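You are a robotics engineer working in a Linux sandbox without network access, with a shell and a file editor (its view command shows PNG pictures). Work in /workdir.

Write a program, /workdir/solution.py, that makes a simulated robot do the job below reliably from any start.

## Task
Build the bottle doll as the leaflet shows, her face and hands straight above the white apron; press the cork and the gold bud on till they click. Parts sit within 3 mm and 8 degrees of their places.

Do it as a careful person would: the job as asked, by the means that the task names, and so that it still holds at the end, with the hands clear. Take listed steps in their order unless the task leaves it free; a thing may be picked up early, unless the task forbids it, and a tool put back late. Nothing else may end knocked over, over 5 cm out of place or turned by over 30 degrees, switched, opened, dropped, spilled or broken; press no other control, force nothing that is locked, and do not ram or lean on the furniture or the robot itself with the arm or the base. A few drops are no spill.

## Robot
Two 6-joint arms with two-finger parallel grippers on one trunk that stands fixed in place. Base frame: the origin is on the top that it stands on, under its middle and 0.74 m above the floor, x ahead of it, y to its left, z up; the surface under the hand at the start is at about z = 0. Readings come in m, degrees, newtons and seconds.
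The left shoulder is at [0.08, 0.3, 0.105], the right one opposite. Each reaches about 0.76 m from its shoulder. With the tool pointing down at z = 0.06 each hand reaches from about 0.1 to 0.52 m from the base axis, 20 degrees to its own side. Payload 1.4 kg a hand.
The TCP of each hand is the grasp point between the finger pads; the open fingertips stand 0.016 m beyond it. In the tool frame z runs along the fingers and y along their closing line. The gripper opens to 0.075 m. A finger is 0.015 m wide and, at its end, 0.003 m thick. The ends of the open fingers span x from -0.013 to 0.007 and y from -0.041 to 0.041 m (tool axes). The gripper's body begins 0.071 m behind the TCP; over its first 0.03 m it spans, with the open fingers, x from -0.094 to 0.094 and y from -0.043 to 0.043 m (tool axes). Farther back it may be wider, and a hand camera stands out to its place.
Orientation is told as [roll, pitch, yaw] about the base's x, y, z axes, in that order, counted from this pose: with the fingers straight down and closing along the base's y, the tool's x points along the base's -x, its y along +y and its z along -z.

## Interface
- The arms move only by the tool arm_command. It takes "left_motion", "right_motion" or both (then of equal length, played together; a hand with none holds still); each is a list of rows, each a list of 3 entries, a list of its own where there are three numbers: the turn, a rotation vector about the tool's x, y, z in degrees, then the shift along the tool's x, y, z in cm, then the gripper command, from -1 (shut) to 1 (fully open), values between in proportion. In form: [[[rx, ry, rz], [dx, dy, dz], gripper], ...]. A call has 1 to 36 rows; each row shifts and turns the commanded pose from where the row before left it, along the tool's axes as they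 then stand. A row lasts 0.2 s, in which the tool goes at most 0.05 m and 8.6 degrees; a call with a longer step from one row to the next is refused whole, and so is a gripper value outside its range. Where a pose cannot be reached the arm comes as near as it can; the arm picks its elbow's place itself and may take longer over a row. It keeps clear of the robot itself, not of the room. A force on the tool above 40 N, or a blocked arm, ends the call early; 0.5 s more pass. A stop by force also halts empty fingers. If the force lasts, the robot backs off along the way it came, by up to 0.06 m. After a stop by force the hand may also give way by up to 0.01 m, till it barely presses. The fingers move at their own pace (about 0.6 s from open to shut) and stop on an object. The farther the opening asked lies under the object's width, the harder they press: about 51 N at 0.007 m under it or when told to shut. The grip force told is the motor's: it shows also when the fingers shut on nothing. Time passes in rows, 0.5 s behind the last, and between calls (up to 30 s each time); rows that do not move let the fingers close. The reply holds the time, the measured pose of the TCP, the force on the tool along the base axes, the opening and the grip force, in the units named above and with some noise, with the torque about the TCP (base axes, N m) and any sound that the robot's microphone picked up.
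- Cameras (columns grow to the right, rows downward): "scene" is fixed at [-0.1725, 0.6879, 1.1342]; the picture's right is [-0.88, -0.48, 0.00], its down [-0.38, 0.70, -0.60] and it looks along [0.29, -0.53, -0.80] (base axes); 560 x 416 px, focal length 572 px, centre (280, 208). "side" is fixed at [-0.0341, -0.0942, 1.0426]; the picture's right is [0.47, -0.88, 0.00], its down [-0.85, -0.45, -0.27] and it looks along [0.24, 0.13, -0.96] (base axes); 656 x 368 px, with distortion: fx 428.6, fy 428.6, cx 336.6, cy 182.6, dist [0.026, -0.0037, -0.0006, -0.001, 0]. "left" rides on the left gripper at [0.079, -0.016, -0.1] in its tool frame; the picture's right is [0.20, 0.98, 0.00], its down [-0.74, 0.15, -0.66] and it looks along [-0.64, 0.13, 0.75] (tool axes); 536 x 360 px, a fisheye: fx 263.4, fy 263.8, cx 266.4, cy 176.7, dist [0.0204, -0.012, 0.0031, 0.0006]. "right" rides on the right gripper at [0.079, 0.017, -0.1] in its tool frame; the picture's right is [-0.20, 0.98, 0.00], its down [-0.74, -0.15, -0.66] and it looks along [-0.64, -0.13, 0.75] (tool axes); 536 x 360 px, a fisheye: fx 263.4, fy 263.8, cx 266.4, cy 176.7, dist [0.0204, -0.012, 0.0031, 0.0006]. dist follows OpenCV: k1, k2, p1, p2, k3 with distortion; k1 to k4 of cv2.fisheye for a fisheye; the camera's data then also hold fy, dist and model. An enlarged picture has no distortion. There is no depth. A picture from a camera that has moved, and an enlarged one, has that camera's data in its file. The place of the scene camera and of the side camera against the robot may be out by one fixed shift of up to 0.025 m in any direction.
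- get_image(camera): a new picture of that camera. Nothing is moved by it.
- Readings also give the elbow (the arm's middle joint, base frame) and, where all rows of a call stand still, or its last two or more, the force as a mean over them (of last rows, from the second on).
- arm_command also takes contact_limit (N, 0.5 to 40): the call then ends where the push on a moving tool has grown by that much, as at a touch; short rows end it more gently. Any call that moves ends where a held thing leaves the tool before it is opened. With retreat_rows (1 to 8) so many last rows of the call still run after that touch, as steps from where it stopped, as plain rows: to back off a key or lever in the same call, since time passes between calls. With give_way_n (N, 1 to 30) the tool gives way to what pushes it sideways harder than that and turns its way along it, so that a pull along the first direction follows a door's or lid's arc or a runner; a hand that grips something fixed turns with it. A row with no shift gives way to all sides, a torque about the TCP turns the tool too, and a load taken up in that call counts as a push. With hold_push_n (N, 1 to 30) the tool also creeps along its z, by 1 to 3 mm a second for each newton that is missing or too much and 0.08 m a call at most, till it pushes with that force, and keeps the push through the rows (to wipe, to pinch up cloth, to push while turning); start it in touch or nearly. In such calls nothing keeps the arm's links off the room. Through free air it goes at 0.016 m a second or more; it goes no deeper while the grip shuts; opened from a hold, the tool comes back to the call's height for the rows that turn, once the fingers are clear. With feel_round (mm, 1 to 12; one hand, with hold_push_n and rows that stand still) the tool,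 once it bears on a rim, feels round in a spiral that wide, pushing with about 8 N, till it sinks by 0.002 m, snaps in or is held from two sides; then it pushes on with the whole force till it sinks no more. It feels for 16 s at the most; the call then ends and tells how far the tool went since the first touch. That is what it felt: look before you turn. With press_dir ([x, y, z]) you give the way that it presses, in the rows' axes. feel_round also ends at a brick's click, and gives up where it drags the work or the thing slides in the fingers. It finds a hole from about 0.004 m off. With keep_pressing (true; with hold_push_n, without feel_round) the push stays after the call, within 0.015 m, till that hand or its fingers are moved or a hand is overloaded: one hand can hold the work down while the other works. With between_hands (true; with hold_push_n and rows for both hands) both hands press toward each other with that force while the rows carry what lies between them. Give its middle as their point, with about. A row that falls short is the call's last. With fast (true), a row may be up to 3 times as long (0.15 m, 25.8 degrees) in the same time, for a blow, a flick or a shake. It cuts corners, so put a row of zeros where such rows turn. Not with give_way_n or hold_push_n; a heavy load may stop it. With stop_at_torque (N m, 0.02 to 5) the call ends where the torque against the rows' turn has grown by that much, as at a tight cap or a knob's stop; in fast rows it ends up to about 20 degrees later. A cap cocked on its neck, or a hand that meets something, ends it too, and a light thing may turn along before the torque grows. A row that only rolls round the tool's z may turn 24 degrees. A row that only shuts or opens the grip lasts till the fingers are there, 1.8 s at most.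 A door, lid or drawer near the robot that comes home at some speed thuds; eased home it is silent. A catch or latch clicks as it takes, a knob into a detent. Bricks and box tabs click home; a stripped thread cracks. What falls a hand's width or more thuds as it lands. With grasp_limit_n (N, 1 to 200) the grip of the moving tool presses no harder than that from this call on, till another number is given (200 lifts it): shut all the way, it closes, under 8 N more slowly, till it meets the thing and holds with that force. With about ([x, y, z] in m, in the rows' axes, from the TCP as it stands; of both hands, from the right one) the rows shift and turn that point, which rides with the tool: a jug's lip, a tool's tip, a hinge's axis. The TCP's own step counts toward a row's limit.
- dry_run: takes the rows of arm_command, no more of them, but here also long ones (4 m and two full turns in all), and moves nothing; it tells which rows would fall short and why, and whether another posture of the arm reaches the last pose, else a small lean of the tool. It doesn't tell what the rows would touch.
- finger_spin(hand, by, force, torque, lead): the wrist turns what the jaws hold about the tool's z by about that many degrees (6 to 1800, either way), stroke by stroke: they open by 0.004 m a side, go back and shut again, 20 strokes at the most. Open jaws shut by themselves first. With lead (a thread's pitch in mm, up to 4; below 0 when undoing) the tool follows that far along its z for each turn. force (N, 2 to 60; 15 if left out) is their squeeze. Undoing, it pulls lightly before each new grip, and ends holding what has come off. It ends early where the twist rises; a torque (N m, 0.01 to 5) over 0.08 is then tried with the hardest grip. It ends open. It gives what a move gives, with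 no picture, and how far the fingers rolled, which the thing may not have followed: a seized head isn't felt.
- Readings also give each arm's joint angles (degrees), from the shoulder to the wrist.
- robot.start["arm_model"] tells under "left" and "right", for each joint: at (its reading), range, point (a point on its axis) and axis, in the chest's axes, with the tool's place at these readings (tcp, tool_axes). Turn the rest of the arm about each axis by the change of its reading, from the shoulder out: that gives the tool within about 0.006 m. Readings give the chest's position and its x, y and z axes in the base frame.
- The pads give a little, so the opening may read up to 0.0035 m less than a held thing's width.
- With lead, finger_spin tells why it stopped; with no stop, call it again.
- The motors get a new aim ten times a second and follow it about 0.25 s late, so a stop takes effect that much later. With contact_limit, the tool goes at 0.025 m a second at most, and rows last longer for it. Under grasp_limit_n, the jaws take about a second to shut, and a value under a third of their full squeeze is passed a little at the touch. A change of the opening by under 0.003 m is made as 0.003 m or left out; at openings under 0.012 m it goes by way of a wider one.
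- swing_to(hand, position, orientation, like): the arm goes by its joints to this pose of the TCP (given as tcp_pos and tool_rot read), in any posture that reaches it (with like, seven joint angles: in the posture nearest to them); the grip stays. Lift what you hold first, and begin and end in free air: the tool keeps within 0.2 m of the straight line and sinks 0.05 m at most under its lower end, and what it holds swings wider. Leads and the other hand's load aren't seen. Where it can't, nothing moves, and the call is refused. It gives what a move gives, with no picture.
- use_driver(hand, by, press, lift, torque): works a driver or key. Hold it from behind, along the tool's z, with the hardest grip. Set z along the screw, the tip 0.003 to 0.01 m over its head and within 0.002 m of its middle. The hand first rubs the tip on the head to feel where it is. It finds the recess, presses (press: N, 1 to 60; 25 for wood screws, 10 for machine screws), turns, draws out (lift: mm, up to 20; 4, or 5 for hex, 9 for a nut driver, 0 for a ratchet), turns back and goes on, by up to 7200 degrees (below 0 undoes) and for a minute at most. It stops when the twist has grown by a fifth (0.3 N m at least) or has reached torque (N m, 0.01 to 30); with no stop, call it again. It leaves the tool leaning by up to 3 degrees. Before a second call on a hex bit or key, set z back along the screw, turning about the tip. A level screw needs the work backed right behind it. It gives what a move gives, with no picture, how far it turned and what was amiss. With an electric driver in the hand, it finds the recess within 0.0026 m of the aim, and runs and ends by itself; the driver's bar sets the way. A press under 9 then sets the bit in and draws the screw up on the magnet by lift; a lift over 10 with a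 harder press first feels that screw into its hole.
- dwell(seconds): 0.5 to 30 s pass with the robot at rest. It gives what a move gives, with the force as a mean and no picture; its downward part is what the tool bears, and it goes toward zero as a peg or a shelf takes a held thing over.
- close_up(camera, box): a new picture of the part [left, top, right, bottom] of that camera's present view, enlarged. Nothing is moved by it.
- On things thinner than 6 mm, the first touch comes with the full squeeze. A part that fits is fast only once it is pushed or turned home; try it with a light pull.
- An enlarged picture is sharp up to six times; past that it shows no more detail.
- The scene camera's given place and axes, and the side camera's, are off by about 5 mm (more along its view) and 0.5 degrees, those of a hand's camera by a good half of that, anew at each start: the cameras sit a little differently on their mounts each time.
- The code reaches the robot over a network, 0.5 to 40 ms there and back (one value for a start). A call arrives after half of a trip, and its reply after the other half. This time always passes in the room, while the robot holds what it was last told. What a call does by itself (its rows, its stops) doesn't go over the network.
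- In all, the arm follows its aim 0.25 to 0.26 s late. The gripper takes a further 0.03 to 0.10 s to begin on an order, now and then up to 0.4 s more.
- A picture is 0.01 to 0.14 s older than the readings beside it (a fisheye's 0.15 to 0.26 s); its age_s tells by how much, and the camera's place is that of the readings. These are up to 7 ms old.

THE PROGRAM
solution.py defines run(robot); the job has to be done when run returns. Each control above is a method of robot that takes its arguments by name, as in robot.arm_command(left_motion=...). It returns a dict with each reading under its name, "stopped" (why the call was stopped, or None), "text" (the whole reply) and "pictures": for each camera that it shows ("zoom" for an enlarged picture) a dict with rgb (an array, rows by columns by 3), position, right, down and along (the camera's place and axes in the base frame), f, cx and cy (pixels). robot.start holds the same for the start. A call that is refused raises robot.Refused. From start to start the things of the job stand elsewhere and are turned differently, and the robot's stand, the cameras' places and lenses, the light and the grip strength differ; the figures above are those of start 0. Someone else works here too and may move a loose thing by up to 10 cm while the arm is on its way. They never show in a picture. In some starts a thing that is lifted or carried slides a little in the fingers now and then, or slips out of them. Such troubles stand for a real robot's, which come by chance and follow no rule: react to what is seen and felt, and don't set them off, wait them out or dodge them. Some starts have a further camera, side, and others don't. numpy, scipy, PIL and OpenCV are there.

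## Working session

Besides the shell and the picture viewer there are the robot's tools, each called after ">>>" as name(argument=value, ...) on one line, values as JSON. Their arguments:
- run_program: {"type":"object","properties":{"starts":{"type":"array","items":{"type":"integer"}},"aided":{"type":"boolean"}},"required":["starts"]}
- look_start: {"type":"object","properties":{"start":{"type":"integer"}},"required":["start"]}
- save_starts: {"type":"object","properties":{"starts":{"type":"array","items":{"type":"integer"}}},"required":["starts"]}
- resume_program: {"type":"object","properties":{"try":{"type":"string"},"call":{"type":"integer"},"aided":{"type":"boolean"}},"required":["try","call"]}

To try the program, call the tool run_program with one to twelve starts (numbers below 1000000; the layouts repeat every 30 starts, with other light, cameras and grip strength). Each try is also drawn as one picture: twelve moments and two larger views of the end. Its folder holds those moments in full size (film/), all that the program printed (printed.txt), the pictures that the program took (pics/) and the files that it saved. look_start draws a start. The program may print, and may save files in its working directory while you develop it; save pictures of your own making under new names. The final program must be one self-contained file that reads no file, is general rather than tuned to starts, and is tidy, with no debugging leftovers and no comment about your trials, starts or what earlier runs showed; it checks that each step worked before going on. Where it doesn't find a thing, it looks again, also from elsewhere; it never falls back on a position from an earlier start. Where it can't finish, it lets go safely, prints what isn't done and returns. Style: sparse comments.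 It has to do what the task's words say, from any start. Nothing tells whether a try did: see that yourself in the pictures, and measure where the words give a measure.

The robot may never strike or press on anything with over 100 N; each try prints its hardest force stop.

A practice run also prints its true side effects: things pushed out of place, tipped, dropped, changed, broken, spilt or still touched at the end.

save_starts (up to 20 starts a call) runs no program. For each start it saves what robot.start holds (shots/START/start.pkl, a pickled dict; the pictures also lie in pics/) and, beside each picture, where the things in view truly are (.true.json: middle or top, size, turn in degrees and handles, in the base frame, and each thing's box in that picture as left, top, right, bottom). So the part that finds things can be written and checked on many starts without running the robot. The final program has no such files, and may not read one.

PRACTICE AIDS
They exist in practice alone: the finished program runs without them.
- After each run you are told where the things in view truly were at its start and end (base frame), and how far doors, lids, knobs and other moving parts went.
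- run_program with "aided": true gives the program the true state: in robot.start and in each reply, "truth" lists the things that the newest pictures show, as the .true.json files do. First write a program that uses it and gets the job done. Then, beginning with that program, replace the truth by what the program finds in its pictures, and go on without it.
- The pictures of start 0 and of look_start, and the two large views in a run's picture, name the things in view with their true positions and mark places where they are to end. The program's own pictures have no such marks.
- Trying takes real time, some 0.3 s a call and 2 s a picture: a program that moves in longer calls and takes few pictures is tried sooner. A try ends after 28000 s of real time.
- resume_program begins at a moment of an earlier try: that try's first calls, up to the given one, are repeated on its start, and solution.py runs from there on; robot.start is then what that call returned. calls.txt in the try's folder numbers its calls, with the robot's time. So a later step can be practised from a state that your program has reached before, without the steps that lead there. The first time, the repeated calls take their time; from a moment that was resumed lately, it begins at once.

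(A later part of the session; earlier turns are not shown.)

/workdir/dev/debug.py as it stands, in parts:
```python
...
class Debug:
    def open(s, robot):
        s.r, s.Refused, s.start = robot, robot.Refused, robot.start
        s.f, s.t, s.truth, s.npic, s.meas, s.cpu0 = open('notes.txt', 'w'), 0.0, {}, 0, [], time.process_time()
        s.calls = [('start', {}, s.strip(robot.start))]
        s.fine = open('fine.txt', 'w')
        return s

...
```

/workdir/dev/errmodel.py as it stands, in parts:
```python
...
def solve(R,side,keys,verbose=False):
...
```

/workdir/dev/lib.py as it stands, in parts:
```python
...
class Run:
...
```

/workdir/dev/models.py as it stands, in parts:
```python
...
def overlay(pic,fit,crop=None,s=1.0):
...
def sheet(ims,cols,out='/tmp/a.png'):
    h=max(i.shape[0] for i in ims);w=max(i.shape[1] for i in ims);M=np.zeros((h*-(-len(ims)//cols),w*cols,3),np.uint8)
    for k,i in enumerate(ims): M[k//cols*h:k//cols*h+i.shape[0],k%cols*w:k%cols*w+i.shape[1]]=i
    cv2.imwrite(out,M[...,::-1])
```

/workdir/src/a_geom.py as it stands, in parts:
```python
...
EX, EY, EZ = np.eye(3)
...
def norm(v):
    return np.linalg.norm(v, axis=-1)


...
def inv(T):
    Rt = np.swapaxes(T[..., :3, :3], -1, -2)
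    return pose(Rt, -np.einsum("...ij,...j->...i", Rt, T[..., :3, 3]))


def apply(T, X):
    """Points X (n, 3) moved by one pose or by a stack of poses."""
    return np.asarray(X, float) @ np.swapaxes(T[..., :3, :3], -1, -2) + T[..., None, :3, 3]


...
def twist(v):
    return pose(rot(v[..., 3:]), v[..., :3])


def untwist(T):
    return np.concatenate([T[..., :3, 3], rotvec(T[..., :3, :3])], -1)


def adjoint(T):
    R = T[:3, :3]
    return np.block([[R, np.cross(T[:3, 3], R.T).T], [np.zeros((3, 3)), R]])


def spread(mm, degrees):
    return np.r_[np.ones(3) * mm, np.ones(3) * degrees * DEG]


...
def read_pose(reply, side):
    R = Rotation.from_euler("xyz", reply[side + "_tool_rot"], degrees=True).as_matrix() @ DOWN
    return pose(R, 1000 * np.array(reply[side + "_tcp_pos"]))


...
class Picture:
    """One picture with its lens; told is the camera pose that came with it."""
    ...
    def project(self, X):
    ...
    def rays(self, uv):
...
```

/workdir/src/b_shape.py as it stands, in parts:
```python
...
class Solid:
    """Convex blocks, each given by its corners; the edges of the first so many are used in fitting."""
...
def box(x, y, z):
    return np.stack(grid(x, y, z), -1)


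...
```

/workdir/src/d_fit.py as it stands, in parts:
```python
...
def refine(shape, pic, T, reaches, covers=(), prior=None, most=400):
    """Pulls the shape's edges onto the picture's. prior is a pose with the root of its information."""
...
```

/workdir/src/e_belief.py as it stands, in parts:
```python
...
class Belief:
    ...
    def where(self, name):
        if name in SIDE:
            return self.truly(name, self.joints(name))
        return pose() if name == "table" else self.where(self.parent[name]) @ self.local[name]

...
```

View /tmp/a.png

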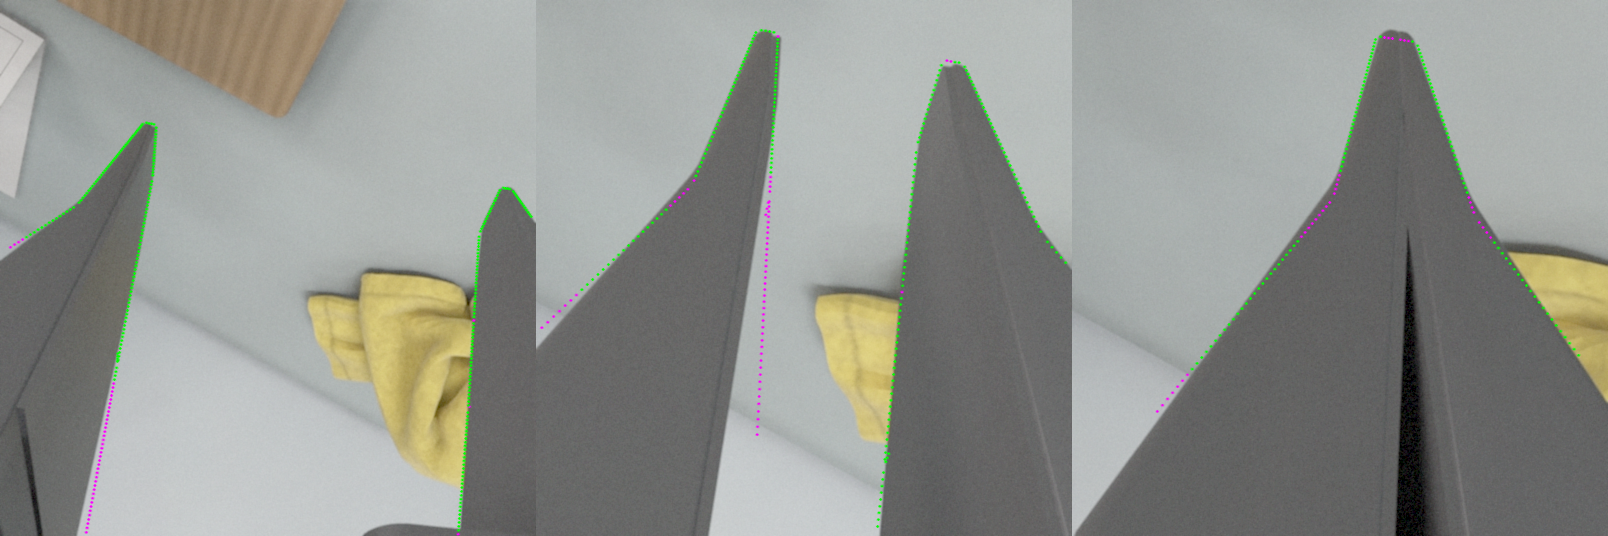

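```bash
cd /workdir && cat > dev/fitfingers2.py <<'EOF'
exec(open('/workdir/dev/lib.py').read())
from scipy.optimize import least_squares
# sections: z, far x, near x, inner y, outer y(near), inner y(far)
P0=np.array([[15.5,-6,7,0,2.5,0],[-12,-28,7,0,7.5,0],[-20,-35,7,0.8,10.5,0.8],[-55,-66,7,4,27,4]],float)
def shape_of(P,gap):
    cuts=[np.array([[f,yf,z],[n,yi,z],[n,yo,z],[f,yf+2.0,z]])+EY*gap/2 for z,f,n,yi,yo,yf in P]
    B=[np.vstack(c)*[1,s,1] for c in zip(cuts,cuts[1:]) for s in(1,-1)]
    S=Solid(B+[box([-98,7],[-43,43],[-90,-68])],'grey',len(B),0.8);S.creases=S.creases[S.creases[:,2]>-45];return S,cuts
V=[];cams=[]
for d in sorted(glob.glob('runs/008_*')):
    r=Run(d)
    for m in r.meas:
        s=m['side'];M0=inv(Picture(r.start['pictures'][s],s).told)@read_pose(r.start,s)
        if not cams or cams[-1][0]!=(d,s): cams.append([(d,s),M0,m['T']])
        V.append((len(cams)-1,r.pic(m['pic']),m['gap'][s]))
P=P0.copy()
fixed=np.zeros(P.shape,bool);fixed[0,3]=fixed[0,5]=fixed[-1,0]=True
sig=np.tile([1.5,2,0.7,1,2,1],(len(P),1));sig[1:,0]=4;sig[0,0]=0.7;sig[fixed]=1e-3
for it,reach in enumerate([4,3,2,2,1.5,1.2,1,1,0.8,0.8]):
    n=P.size+6*len(cams);H=np.zeros((n,n));g=np.zeros(n);sc=[];res=[]
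    for ci,pic,gap in V:
        S,cuts=shape_of(P,gap);T=cams[ci][2];f=refine(S,pic,T,[reach]);sc.append(f.score)
        X,m,rr,w=f.points;D=untwist(inv(T)@f.T);Jp=np.c_[m,np.cross(X,m)];rr=rr+Jp@D
        Vt=np.vstack(cuts);Xs=X.copy();sg=np.sign(X[:,1]+1e-9*-m[:,1]*0) if gap>1 else np.where(np.abs(X[:,1])>0.3,np.sign(X[:,1]),np.sign(X[:,1]+1e-9));Xs[:,1]*=sg;ms=m.copy();ms[:,1]*=sg
        I,K=np.triu_indices(len(Vt),1);k=np.abs(I//4-K//4)<=1;I,K=I[k],K[k];a,b=Vt[I],Vt[K]
        t=np.clip(np.einsum('nij,ij->ni',Xs[:,None]-a,b-a)/np.sum((b-a)**2,1),0,1);dist=norm(a+t[...,None]*(b-a)-Xs[:,None]);e=dist.argmin(1);t=t[np.arange(len(X)),e]
        J=np.zeros((len(X),n))
        for j in range(P.size):
            Q=P.copy();Q.flat[j]+=1;dV=np.vstack([np.array([[f_,yf,z],[n_,yi,z],[n_,yo,z],[f_,yf+2.0,z]])+EY*gap/2 for z,f_,n_,yi,yo,yf in Q])-Vt
            J[:,j]=np.sum((dV[I[e]]*(1-t[:,None])+dV[K[e]]*t[:,None])*ms,1)
        J[:,P.size+6*ci:P.size+6*ci+6]=Jp
        ww=w/(w+0.15)/0.15**2*60/len(X)*np.where(X[:,2]>12,4,1);H+=(J.T*ww)@J;g+=(J.T*ww)@rr;res.append(np.sqrt(np.average(rr**2,weights=ww)))
    H[:P.size,:P.size]+=np.diag(1/sig.ravel()**2);g[:P.size]+=(P0-P).ravel()/sig.ravel()**2
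    E=[]
    for ci,(k,M0,T) in enumerate(cams):
        e=untwist(M0@inv(T));E.append(e);A=adjoint(T)/spread(2.7,0.3)[:,None];i=slice(P.size+6*ci,P.size+6*ci+6)
        H[i,i]+=A.T@A;g[i]+=A.T@(e/spread(2.7,0.3))
    d=np.linalg.solve(H,g);P+=d[:P.size].reshape(P.shape)
    for ci,c in enumerate(cams): c[2]=c[2]@twist(d[P.size+6*ci:P.size+6*ci+6])
    E=np.array(E)*[1,1,1,57.3,57.3,57.3];print(it,np.mean(sc).round(2),np.mean(res).round(3),E.mean(0),E.std(0))
print(P);print(np.sqrt(np.diag(np.linalg.inv(H)))[:P.size].reshape(P.shape))
ims=[]
for ci,pic,gap in V[:4]:
    f=refine(shape_of(P,gap)[0],pic,cams[ci][2],[0.5]);pic.rgb=np.clip((pic.rgb/255.)**0.55*255,0,255).astype(np.uint8);ims.append(overlay(pic,f,s=0.8))
sheet([ims[0],ims[2],ims[3]],3)
EOF
time python3 dev/fitfingers2.py
```

```text
0 0.81 0.453 [-0.3   2.1   1.75  1.34 -0.02 -0.04] [2.   1.51 3.41 0.12 0.08 0.18]
1 0.8 0.245 [-0.15  0.49  1.04 -0.32 -0.07 -0.02] [2.98 1.4  3.4  0.17 1.   0.17]
2 0.77 0.228 [-0.14  0.68  0.97 -0.37 -0.07 -0.03] [2.99 1.41 3.41 0.17 1.05 0.16]
3 0.77 0.226 [-0.14  0.8   0.98 -0.31 -0.08 -0.03] [3.03 1.4  3.41 0.18 1.07 0.16]
4 0.77 0.226 [-0.14  0.87  1.   -0.26 -0.07 -0.03] [3.04 1.4  3.41 0.18 1.08 0.16]
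5 0.76 0.226 [-0.14  0.94  1.03 -0.21 -0.07 -0.03] [3.06 1.4  3.41 0.18 1.09 0.16]
6 0.76 0.225 [-0.14  1.03  1.05 -0.14 -0.07 -0.03] [3.07 1.4  3.41 0.18 1.09 0.16]
7 0.76 0.224 [-0.14  1.06  1.04 -0.13 -0.07 -0.03] [3.08 1.4  3.41 0.18 1.09 0.16]
8 0.75 0.222 [-0.14  1.06  1.02 -0.15 -0.07 -0.03] [3.08 1.39 3.41 0.18 1.09 0.15]
9 0.75 0.222 [-0.14  1.05  0.99 -0.16 -0.07 -0.03] [3.08 1.4  3.41 0.18 1.09 0.15]
[[ 14.69  -7.33   4.89  -0.     2.22  -0.  ]
 [ -9.92 -28.43   7.38  -0.25   5.55   0.45]
 [-15.46 -32.17   7.32   0.24   6.56   0.74]
 [-55.   -70.59  10.28   2.32  21.16   3.59]]
[[0.42 0.29 0.29 0.   0.01 0.  ]
 [0.43 0.3  0.29 0.02 0.02 0.02]
 [0.43 0.3  0.29 0.02 0.03 0.02]
 [0.   0.67 0.31 0.05 0.17 0.1 ]]
real	1m1.312s
user	1m42.593s
sys	0m2.438s
```

View /tmp/a.png

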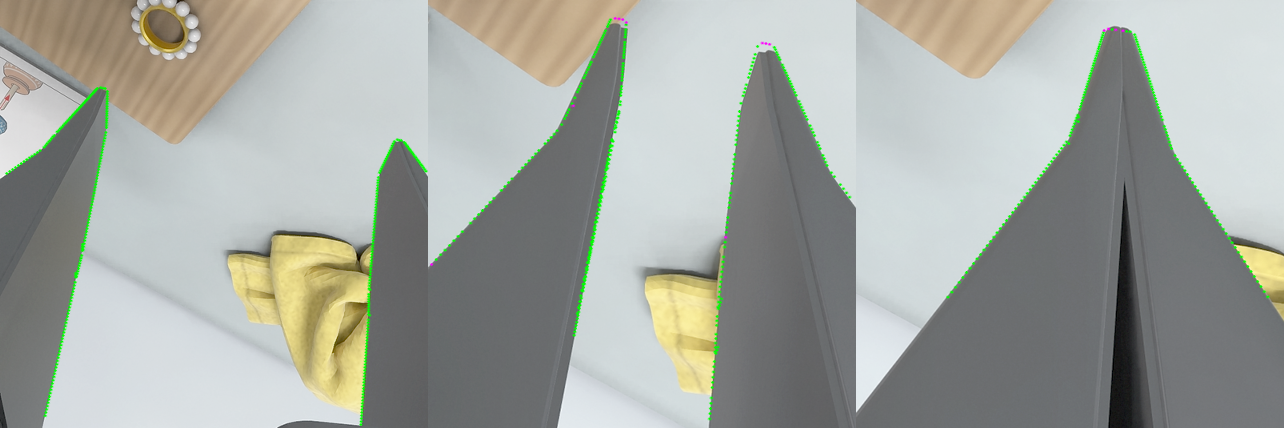

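```bash
cd /workdir && cat > /tmp/t.py <<'EOF'
exec(open('/workdir/dev/lib.py').read())
for d in sorted(glob.glob('runs/008_*'))[:4]:
    r=Run(d)
    for m in r.meas:
        s=m['side'];pic=r.pic(m['pic']);M0=inv(Picture(r.start['pictures'][s],s).told)@read_pose(r.start,s);gap=m['gap'][s]
        out=[]
        for sg in(1,-1):
            u=pic.project(apply(m['T'],[[7,sg*(gap/2+1),15]]))[0];h=int(5*pic.f[0]/135)
            x0,y0=max(int(u[0])-h,0),max(int(u[1])-h,0);w=cv2.GaussianBlur(pic.rgb,(0,0),0.8)[y0:int(u[1])+h,x0:int(u[0])+h].astype(float).mean(-1)
            if not w.size: continue
            th=(np.percentile(w,3)+np.percentile(w[:3],50))/2;yy,xx=np.nonzero(w<th);k=yy<=yy.min()+1
            ray=pic.rays([[x0+xx[k].mean(),y0+yy.min()]])[0];e=inv(M0)[:3,3];ray=inv(M0)[:3,:3]@ray
            out.append(e+ray*(15-e[2])/ray[2])
        print(d[-3:],s,round(gap),pic.f[0],pic.c,np.array(out)[:,:2].ravel())
EOF
python3 /tmp/t.py | head -24
```

```text
rt1 left 75 647.3 [307.4 245.4] [  7.98  40.88   7.88 -39.72]
rt1 left 42 911.9 [307.3 231.6] [  8.26  24.09   8.01 -22.77]
rt1 left 20 1108.6 [310.  220.6] [  8.15  12.83   8.11 -11.46]
rt1 left 0 1149.2 [306.8 214.4] [8.13 0.28 8.13 0.24]
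rt1 right 75 638.6 [226.9 239.6] [  8.45  36.87   8.69 -39.88]
rt1 right 42 940.7 [233.1 230.6] [  8.58  20.68   8.64 -23.67]
rt1 right 20 1150.3 [231.4 219.1] [  8.62   9.83   8.84 -13.22]
rt1 right 0 1192.8 [235.3 217.6] [ 8.72 -1.21  8.72 -1.21]
t13 left 75 639.4 [307.  245.5] [  6.71  36.95   6.45 -40.86]
t13 left 42 937.6 [324.2 226.6] [  6.57  20.63   6.66 -24.43]
t13 left 20 1146.7 [330.2 214.5] [  6.65   9.92   6.65 -13.51]
t13 left 0 1191.5 [327.4 212.7] [ 6.66 -2.21  6.66 -2.21]
t13 right 75 638.6 [226.9 239.6] [  8.21  43.59   3.78 -37.42]
t13 right 42 932.8 [201.6 203. ] [  3.81  24.56   3.93 -21.08]
t13 right 20 1142.0 [194.1 186.6] [  3.76  13.52   3.96 -10.08]
t13 right 0 1183.8 [196.7 179. ] [3.83 2.12 3.83 2.12]
t16 left 75 640.2 [304.1 248.6] [  5.75  39.06   5.5  -37.95]
t16 left 42 953.8 [308.9 222. ] [ 10.55  17.84  10.74 -21.68]
t16 left 20 1171.2 [312.1 213.6] [ 11.07   8.7    5.65 -10.96]
t16 left 0 1213.9 [308.7 207.2] [9.97 4.32 5.66 0.24]
t16 right 75 633.2 [233.1 248.6] [  6.2   36.06   6.29 -44.33]
t16 right 42 911.1 [257.3 220.2] [  6.22  19.12   6.35 -27.69]
t16 right 20 1107.5 [260.  207.4] [  6.24   7.77   6.43 -16.36]
t16 right 0 1148.0 [264.5 201. ] [ 6.4  -3.68  6.31 -3.95]
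```

```bash
cd /workdir && sed -i 's/fixed\[0,3\]=fixed\[0,5\]=fixed\[-1,0\]=True/fixed[-1,0]=True/; s/^P0=.*/P0=np.array([[15.5,-6,7,0.6,3,0.6],[-12,-28,7,0.6,7,0.6],[-20,-35,7,1.2,10,1.2],[-55,-66,7,4,27,4]],float)/' dev/fitfingers2.py && time python3 dev/fitfingers2.py
```

```text
0 0.77 0.663 [-0.3   2.1   1.75  1.34 -0.02 -0.04] [2.   1.51 3.41 0.12 0.08 0.18]
1 0.8 0.233 [-0.15  0.28  1.11 -0.36 -0.07 -0.01] [2.86 1.42 3.4  0.17 0.92 0.16]
2 0.79 0.212 [-0.15  0.44  1.25 -0.34 -0.07 -0.03] [2.84 1.43 3.39 0.17 0.95 0.16]
3 0.79 0.212 [-0.15  0.58  1.23 -0.28 -0.07 -0.03] [2.89 1.43 3.39 0.17 0.98 0.16]
4 0.78 0.211 [-0.15  0.64  1.24 -0.24 -0.07 -0.03] [2.9  1.43 3.39 0.17 0.98 0.16]
5 0.77 0.212 [-0.14  0.74  1.27 -0.17 -0.07 -0.03] [2.94 1.42 3.4  0.17 1.   0.17]
6 0.76 0.214 [-0.14  0.8   1.28 -0.14 -0.07 -0.03] [2.96 1.42 3.4  0.17 1.01 0.17]
7 0.76 0.21 [-0.14  0.78  1.31 -0.14 -0.07 -0.03] [2.95 1.42 3.39 0.17 1.   0.17]
8 0.75 0.212 [-0.14  0.8   1.27 -0.16 -0.08 -0.03] [2.96 1.42 3.39 0.17 1.01 0.17]
9 0.76 0.208 [-0.14  0.76  1.26 -0.19 -0.07 -0.03] [2.94 1.42 3.39 0.17 1.   0.17]
[[ 14.15  -6.92   5.37  -0.32   2.16  -0.21]
 [-10.45 -28.94   7.26  -0.09   5.76   0.46]
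 [-15.02 -31.91   7.35   0.25   6.53   0.71]
 [-55.   -70.83   9.88   2.4   21.54   3.6 ]]
[[0.42 0.3  0.29 0.01 0.01 0.01]
 [0.43 0.3  0.29 0.02 0.02 0.02]
 [0.43 0.3  0.29 0.02 0.03 0.02]
 [0.   0.67 0.31 0.05 0.17 0.1 ]]
real	0m37.977s
user	1m10.626s
sys	0m1.656s
```

```bash
cd /workdir && sed -i 's/f=refine(S,pic,T,\[reach\]);/f=refine(S,pic,T,[reach],(),(T,np.diag([1e3]*3+[1e5]*3)) if it else None);/; s/enumerate(\[4,3,2,2,1.5,1.2,1,1,0.8,0.8\])/enumerate([4,8,8,6,5,4,3,3,2,2,1.5,1.5])/; s/\[0.5\]);pic.rgb/[1.0],(),(cams[ci][2],np.diag([1e3]*3+[1e5]*3)));pic.rgb/' dev/fitfingers2.py && echo 'print(E[0::2].mean(0),E[1::2].mean(0))' >> dev/fitfingers2.py && time python3 dev/fitfingers2.py
```

```text
0 0.77 0.663 [-0.3   2.1   1.75  1.34 -0.02 -0.04] [2.   1.51 3.41 0.12 0.08 0.18]
1 0.84 0.245 [-0.15  0.28  1.11 -0.36 -0.07 -0.01] [2.86 1.42 3.4  0.17 0.92 0.16]
2 0.85 0.226 [-0.19  0.3   1.24 -0.39 -0.05 -0.02] [2.71 1.46 3.41 0.16 0.88 0.16]
3 0.83 0.219 [-0.19  0.39  1.2  -0.35 -0.05 -0.02] [2.7  1.46 3.42 0.16 0.88 0.15]
4 0.82 0.215 [-0.18  0.48  1.23 -0.33 -0.06 -0.02] [2.79 1.44 3.39 0.17 0.93 0.16]
5 0.79 0.213 [-0.16  0.57  1.25 -0.28 -0.06 -0.02] [2.81 1.44 3.39 0.16 0.95 0.16]
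6 0.74 0.206 [-0.16  0.61  1.25 -0.26 -0.07 -0.02] [2.82 1.43 3.4  0.17 0.95 0.16]
7 0.74 0.206 [-0.16  0.71  1.24 -0.2  -0.07 -0.02] [2.85 1.43 3.4  0.17 0.97 0.16]
8 0.7 0.198 [-0.16  0.75  1.24 -0.19 -0.07 -0.03] [2.86 1.43 3.39 0.17 0.97 0.16]
9 0.7 0.197 [-0.15  0.78  1.21 -0.17 -0.07 -0.03] [2.86 1.43 3.4  0.17 0.97 0.16]
10 0.69 0.198 [-0.15  0.79  1.19 -0.17 -0.07 -0.03] [2.85 1.44 3.39 0.17 0.97 0.16]
11 0.69 0.194 [-0.15  0.75  1.21 -0.2  -0.07 -0.03] [2.84 1.44 3.39 0.17 0.96 0.16]
[[ 14.24  -6.94   5.29  -0.29   2.22  -0.17]
 [-10.55 -28.9    7.41  -0.08   5.64   0.45]
 [-14.77 -31.53   7.27   0.23   6.45   0.68]
 [-55.   -70.54   9.79   2.42  21.58   3.56]]
[[0.42 0.3  0.29 0.01 0.01 0.01]
 [0.43 0.3  0.29 0.02 0.02 0.02]
 [0.43 0.3  0.29 0.02 0.03 0.02]
 [0.   0.66 0.31 0.05 0.17 0.1 ]]
[ 2.09  0.8   1.89 -0.21 -1.01  0.01] [-2.39  0.7   0.53 -0.19  0.87 -0.07]
real	0m45.974s
user	1m25.751s
sys	0m2.250s
```

View /tmp/a.png

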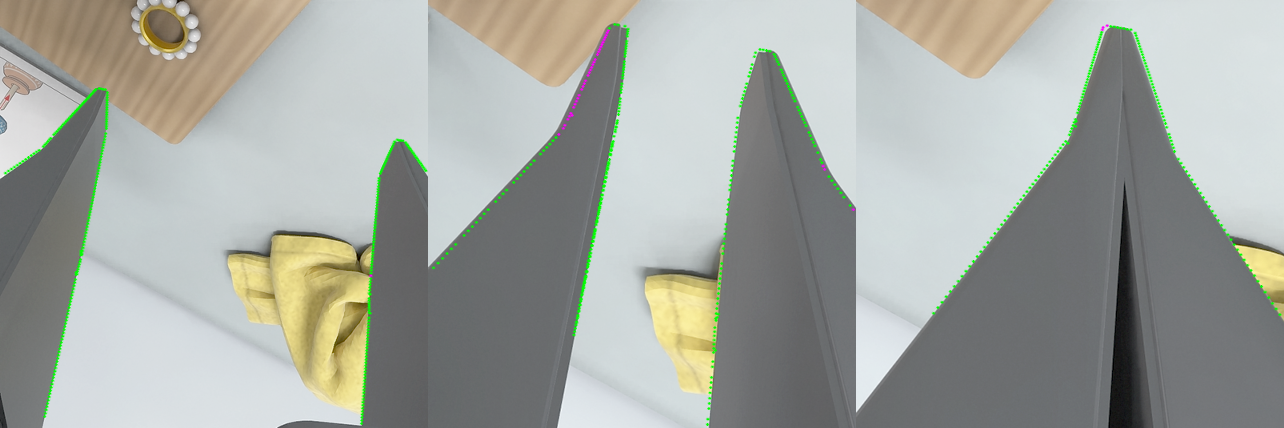

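```bash
cd /workdir && sed -i "s/^        V.append((len/        if m['gap'][s]>5: V.append((len/; s/in V\[:4\]/in V[:3]/; s/sheet(\[ims\[0\],ims\[2\],ims\[3\]\],3)/sheet(ims,3)/; s/\[4,8,8,6,5,4,3,3,2,2,1.5,1.5\]/[4,6,5,4,3,3,2,2,1.5,1.5]/" dev/fitfingers2.py && time python3 dev/fitfingers2.py
```

```text
0 0.79 0.591 [-0.3   2.1   1.75  1.34 -0.02 -0.04] [2.   1.51 3.41 0.12 0.08 0.18]
1 0.85 0.129 [-0.19 -0.23 -0.24  0.15 -0.06 -0.02] [2.07 1.54 3.41 0.16 0.12 0.17]
2 0.85 0.114 [-0.18 -0.43 -0.28  0.02 -0.06 -0.03] [1.98 1.55 3.41 0.16 0.14 0.17]
3 0.84 0.109 [-0.18 -0.43 -0.23 -0.01 -0.06 -0.03] [1.93 1.56 3.41 0.15 0.15 0.17]
4 0.83 0.105 [-0.18 -0.45 -0.22 -0.04 -0.06 -0.03] [1.91 1.57 3.41 0.15 0.16 0.17]
5 0.83 0.104 [-0.17 -0.43 -0.21 -0.04 -0.06 -0.03] [1.92 1.58 3.41 0.15 0.15 0.17]
6 0.81 0.101 [-0.16 -0.41 -0.2  -0.04 -0.06 -0.03] [1.92 1.57 3.41 0.15 0.16 0.17]
7 0.81 0.1 [-0.16 -0.34 -0.18 -0.02 -0.07 -0.03] [1.94 1.57 3.41 0.16 0.15 0.16]
8 0.8 0.099 [-0.16 -0.31 -0.17 -0.01 -0.07 -0.03] [1.96 1.57 3.41 0.16 0.15 0.17]
9 0.8 0.099 [-0.15 -0.26 -0.18  0.01 -0.07 -0.03] [1.99 1.57 3.41 0.16 0.15 0.17]
[[ 14.95  -4.65   6.81  -0.08   2.86  -0.05]
 [ -8.94 -26.     6.5    0.37   7.23   0.43]
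 [-14.27 -30.49   6.88   0.8    8.42   0.88]
 [-55.   -68.96   6.71   3.53  25.8    3.71]]
[[0.42 0.31 0.3  0.01 0.01 0.01]
 [0.43 0.31 0.3  0.02 0.04 0.01]
 [0.43 0.31 0.31 0.02 0.07 0.02]
 [0.   0.63 0.5  0.06 0.33 0.09]]
[ 0.03 -0.17  0.51  0.   -0.06  0.03] [-0.33 -0.34 -0.86  0.01 -0.08 -0.09]
real	0m36.748s
user	1m8.345s
sys	0m1.699s
```

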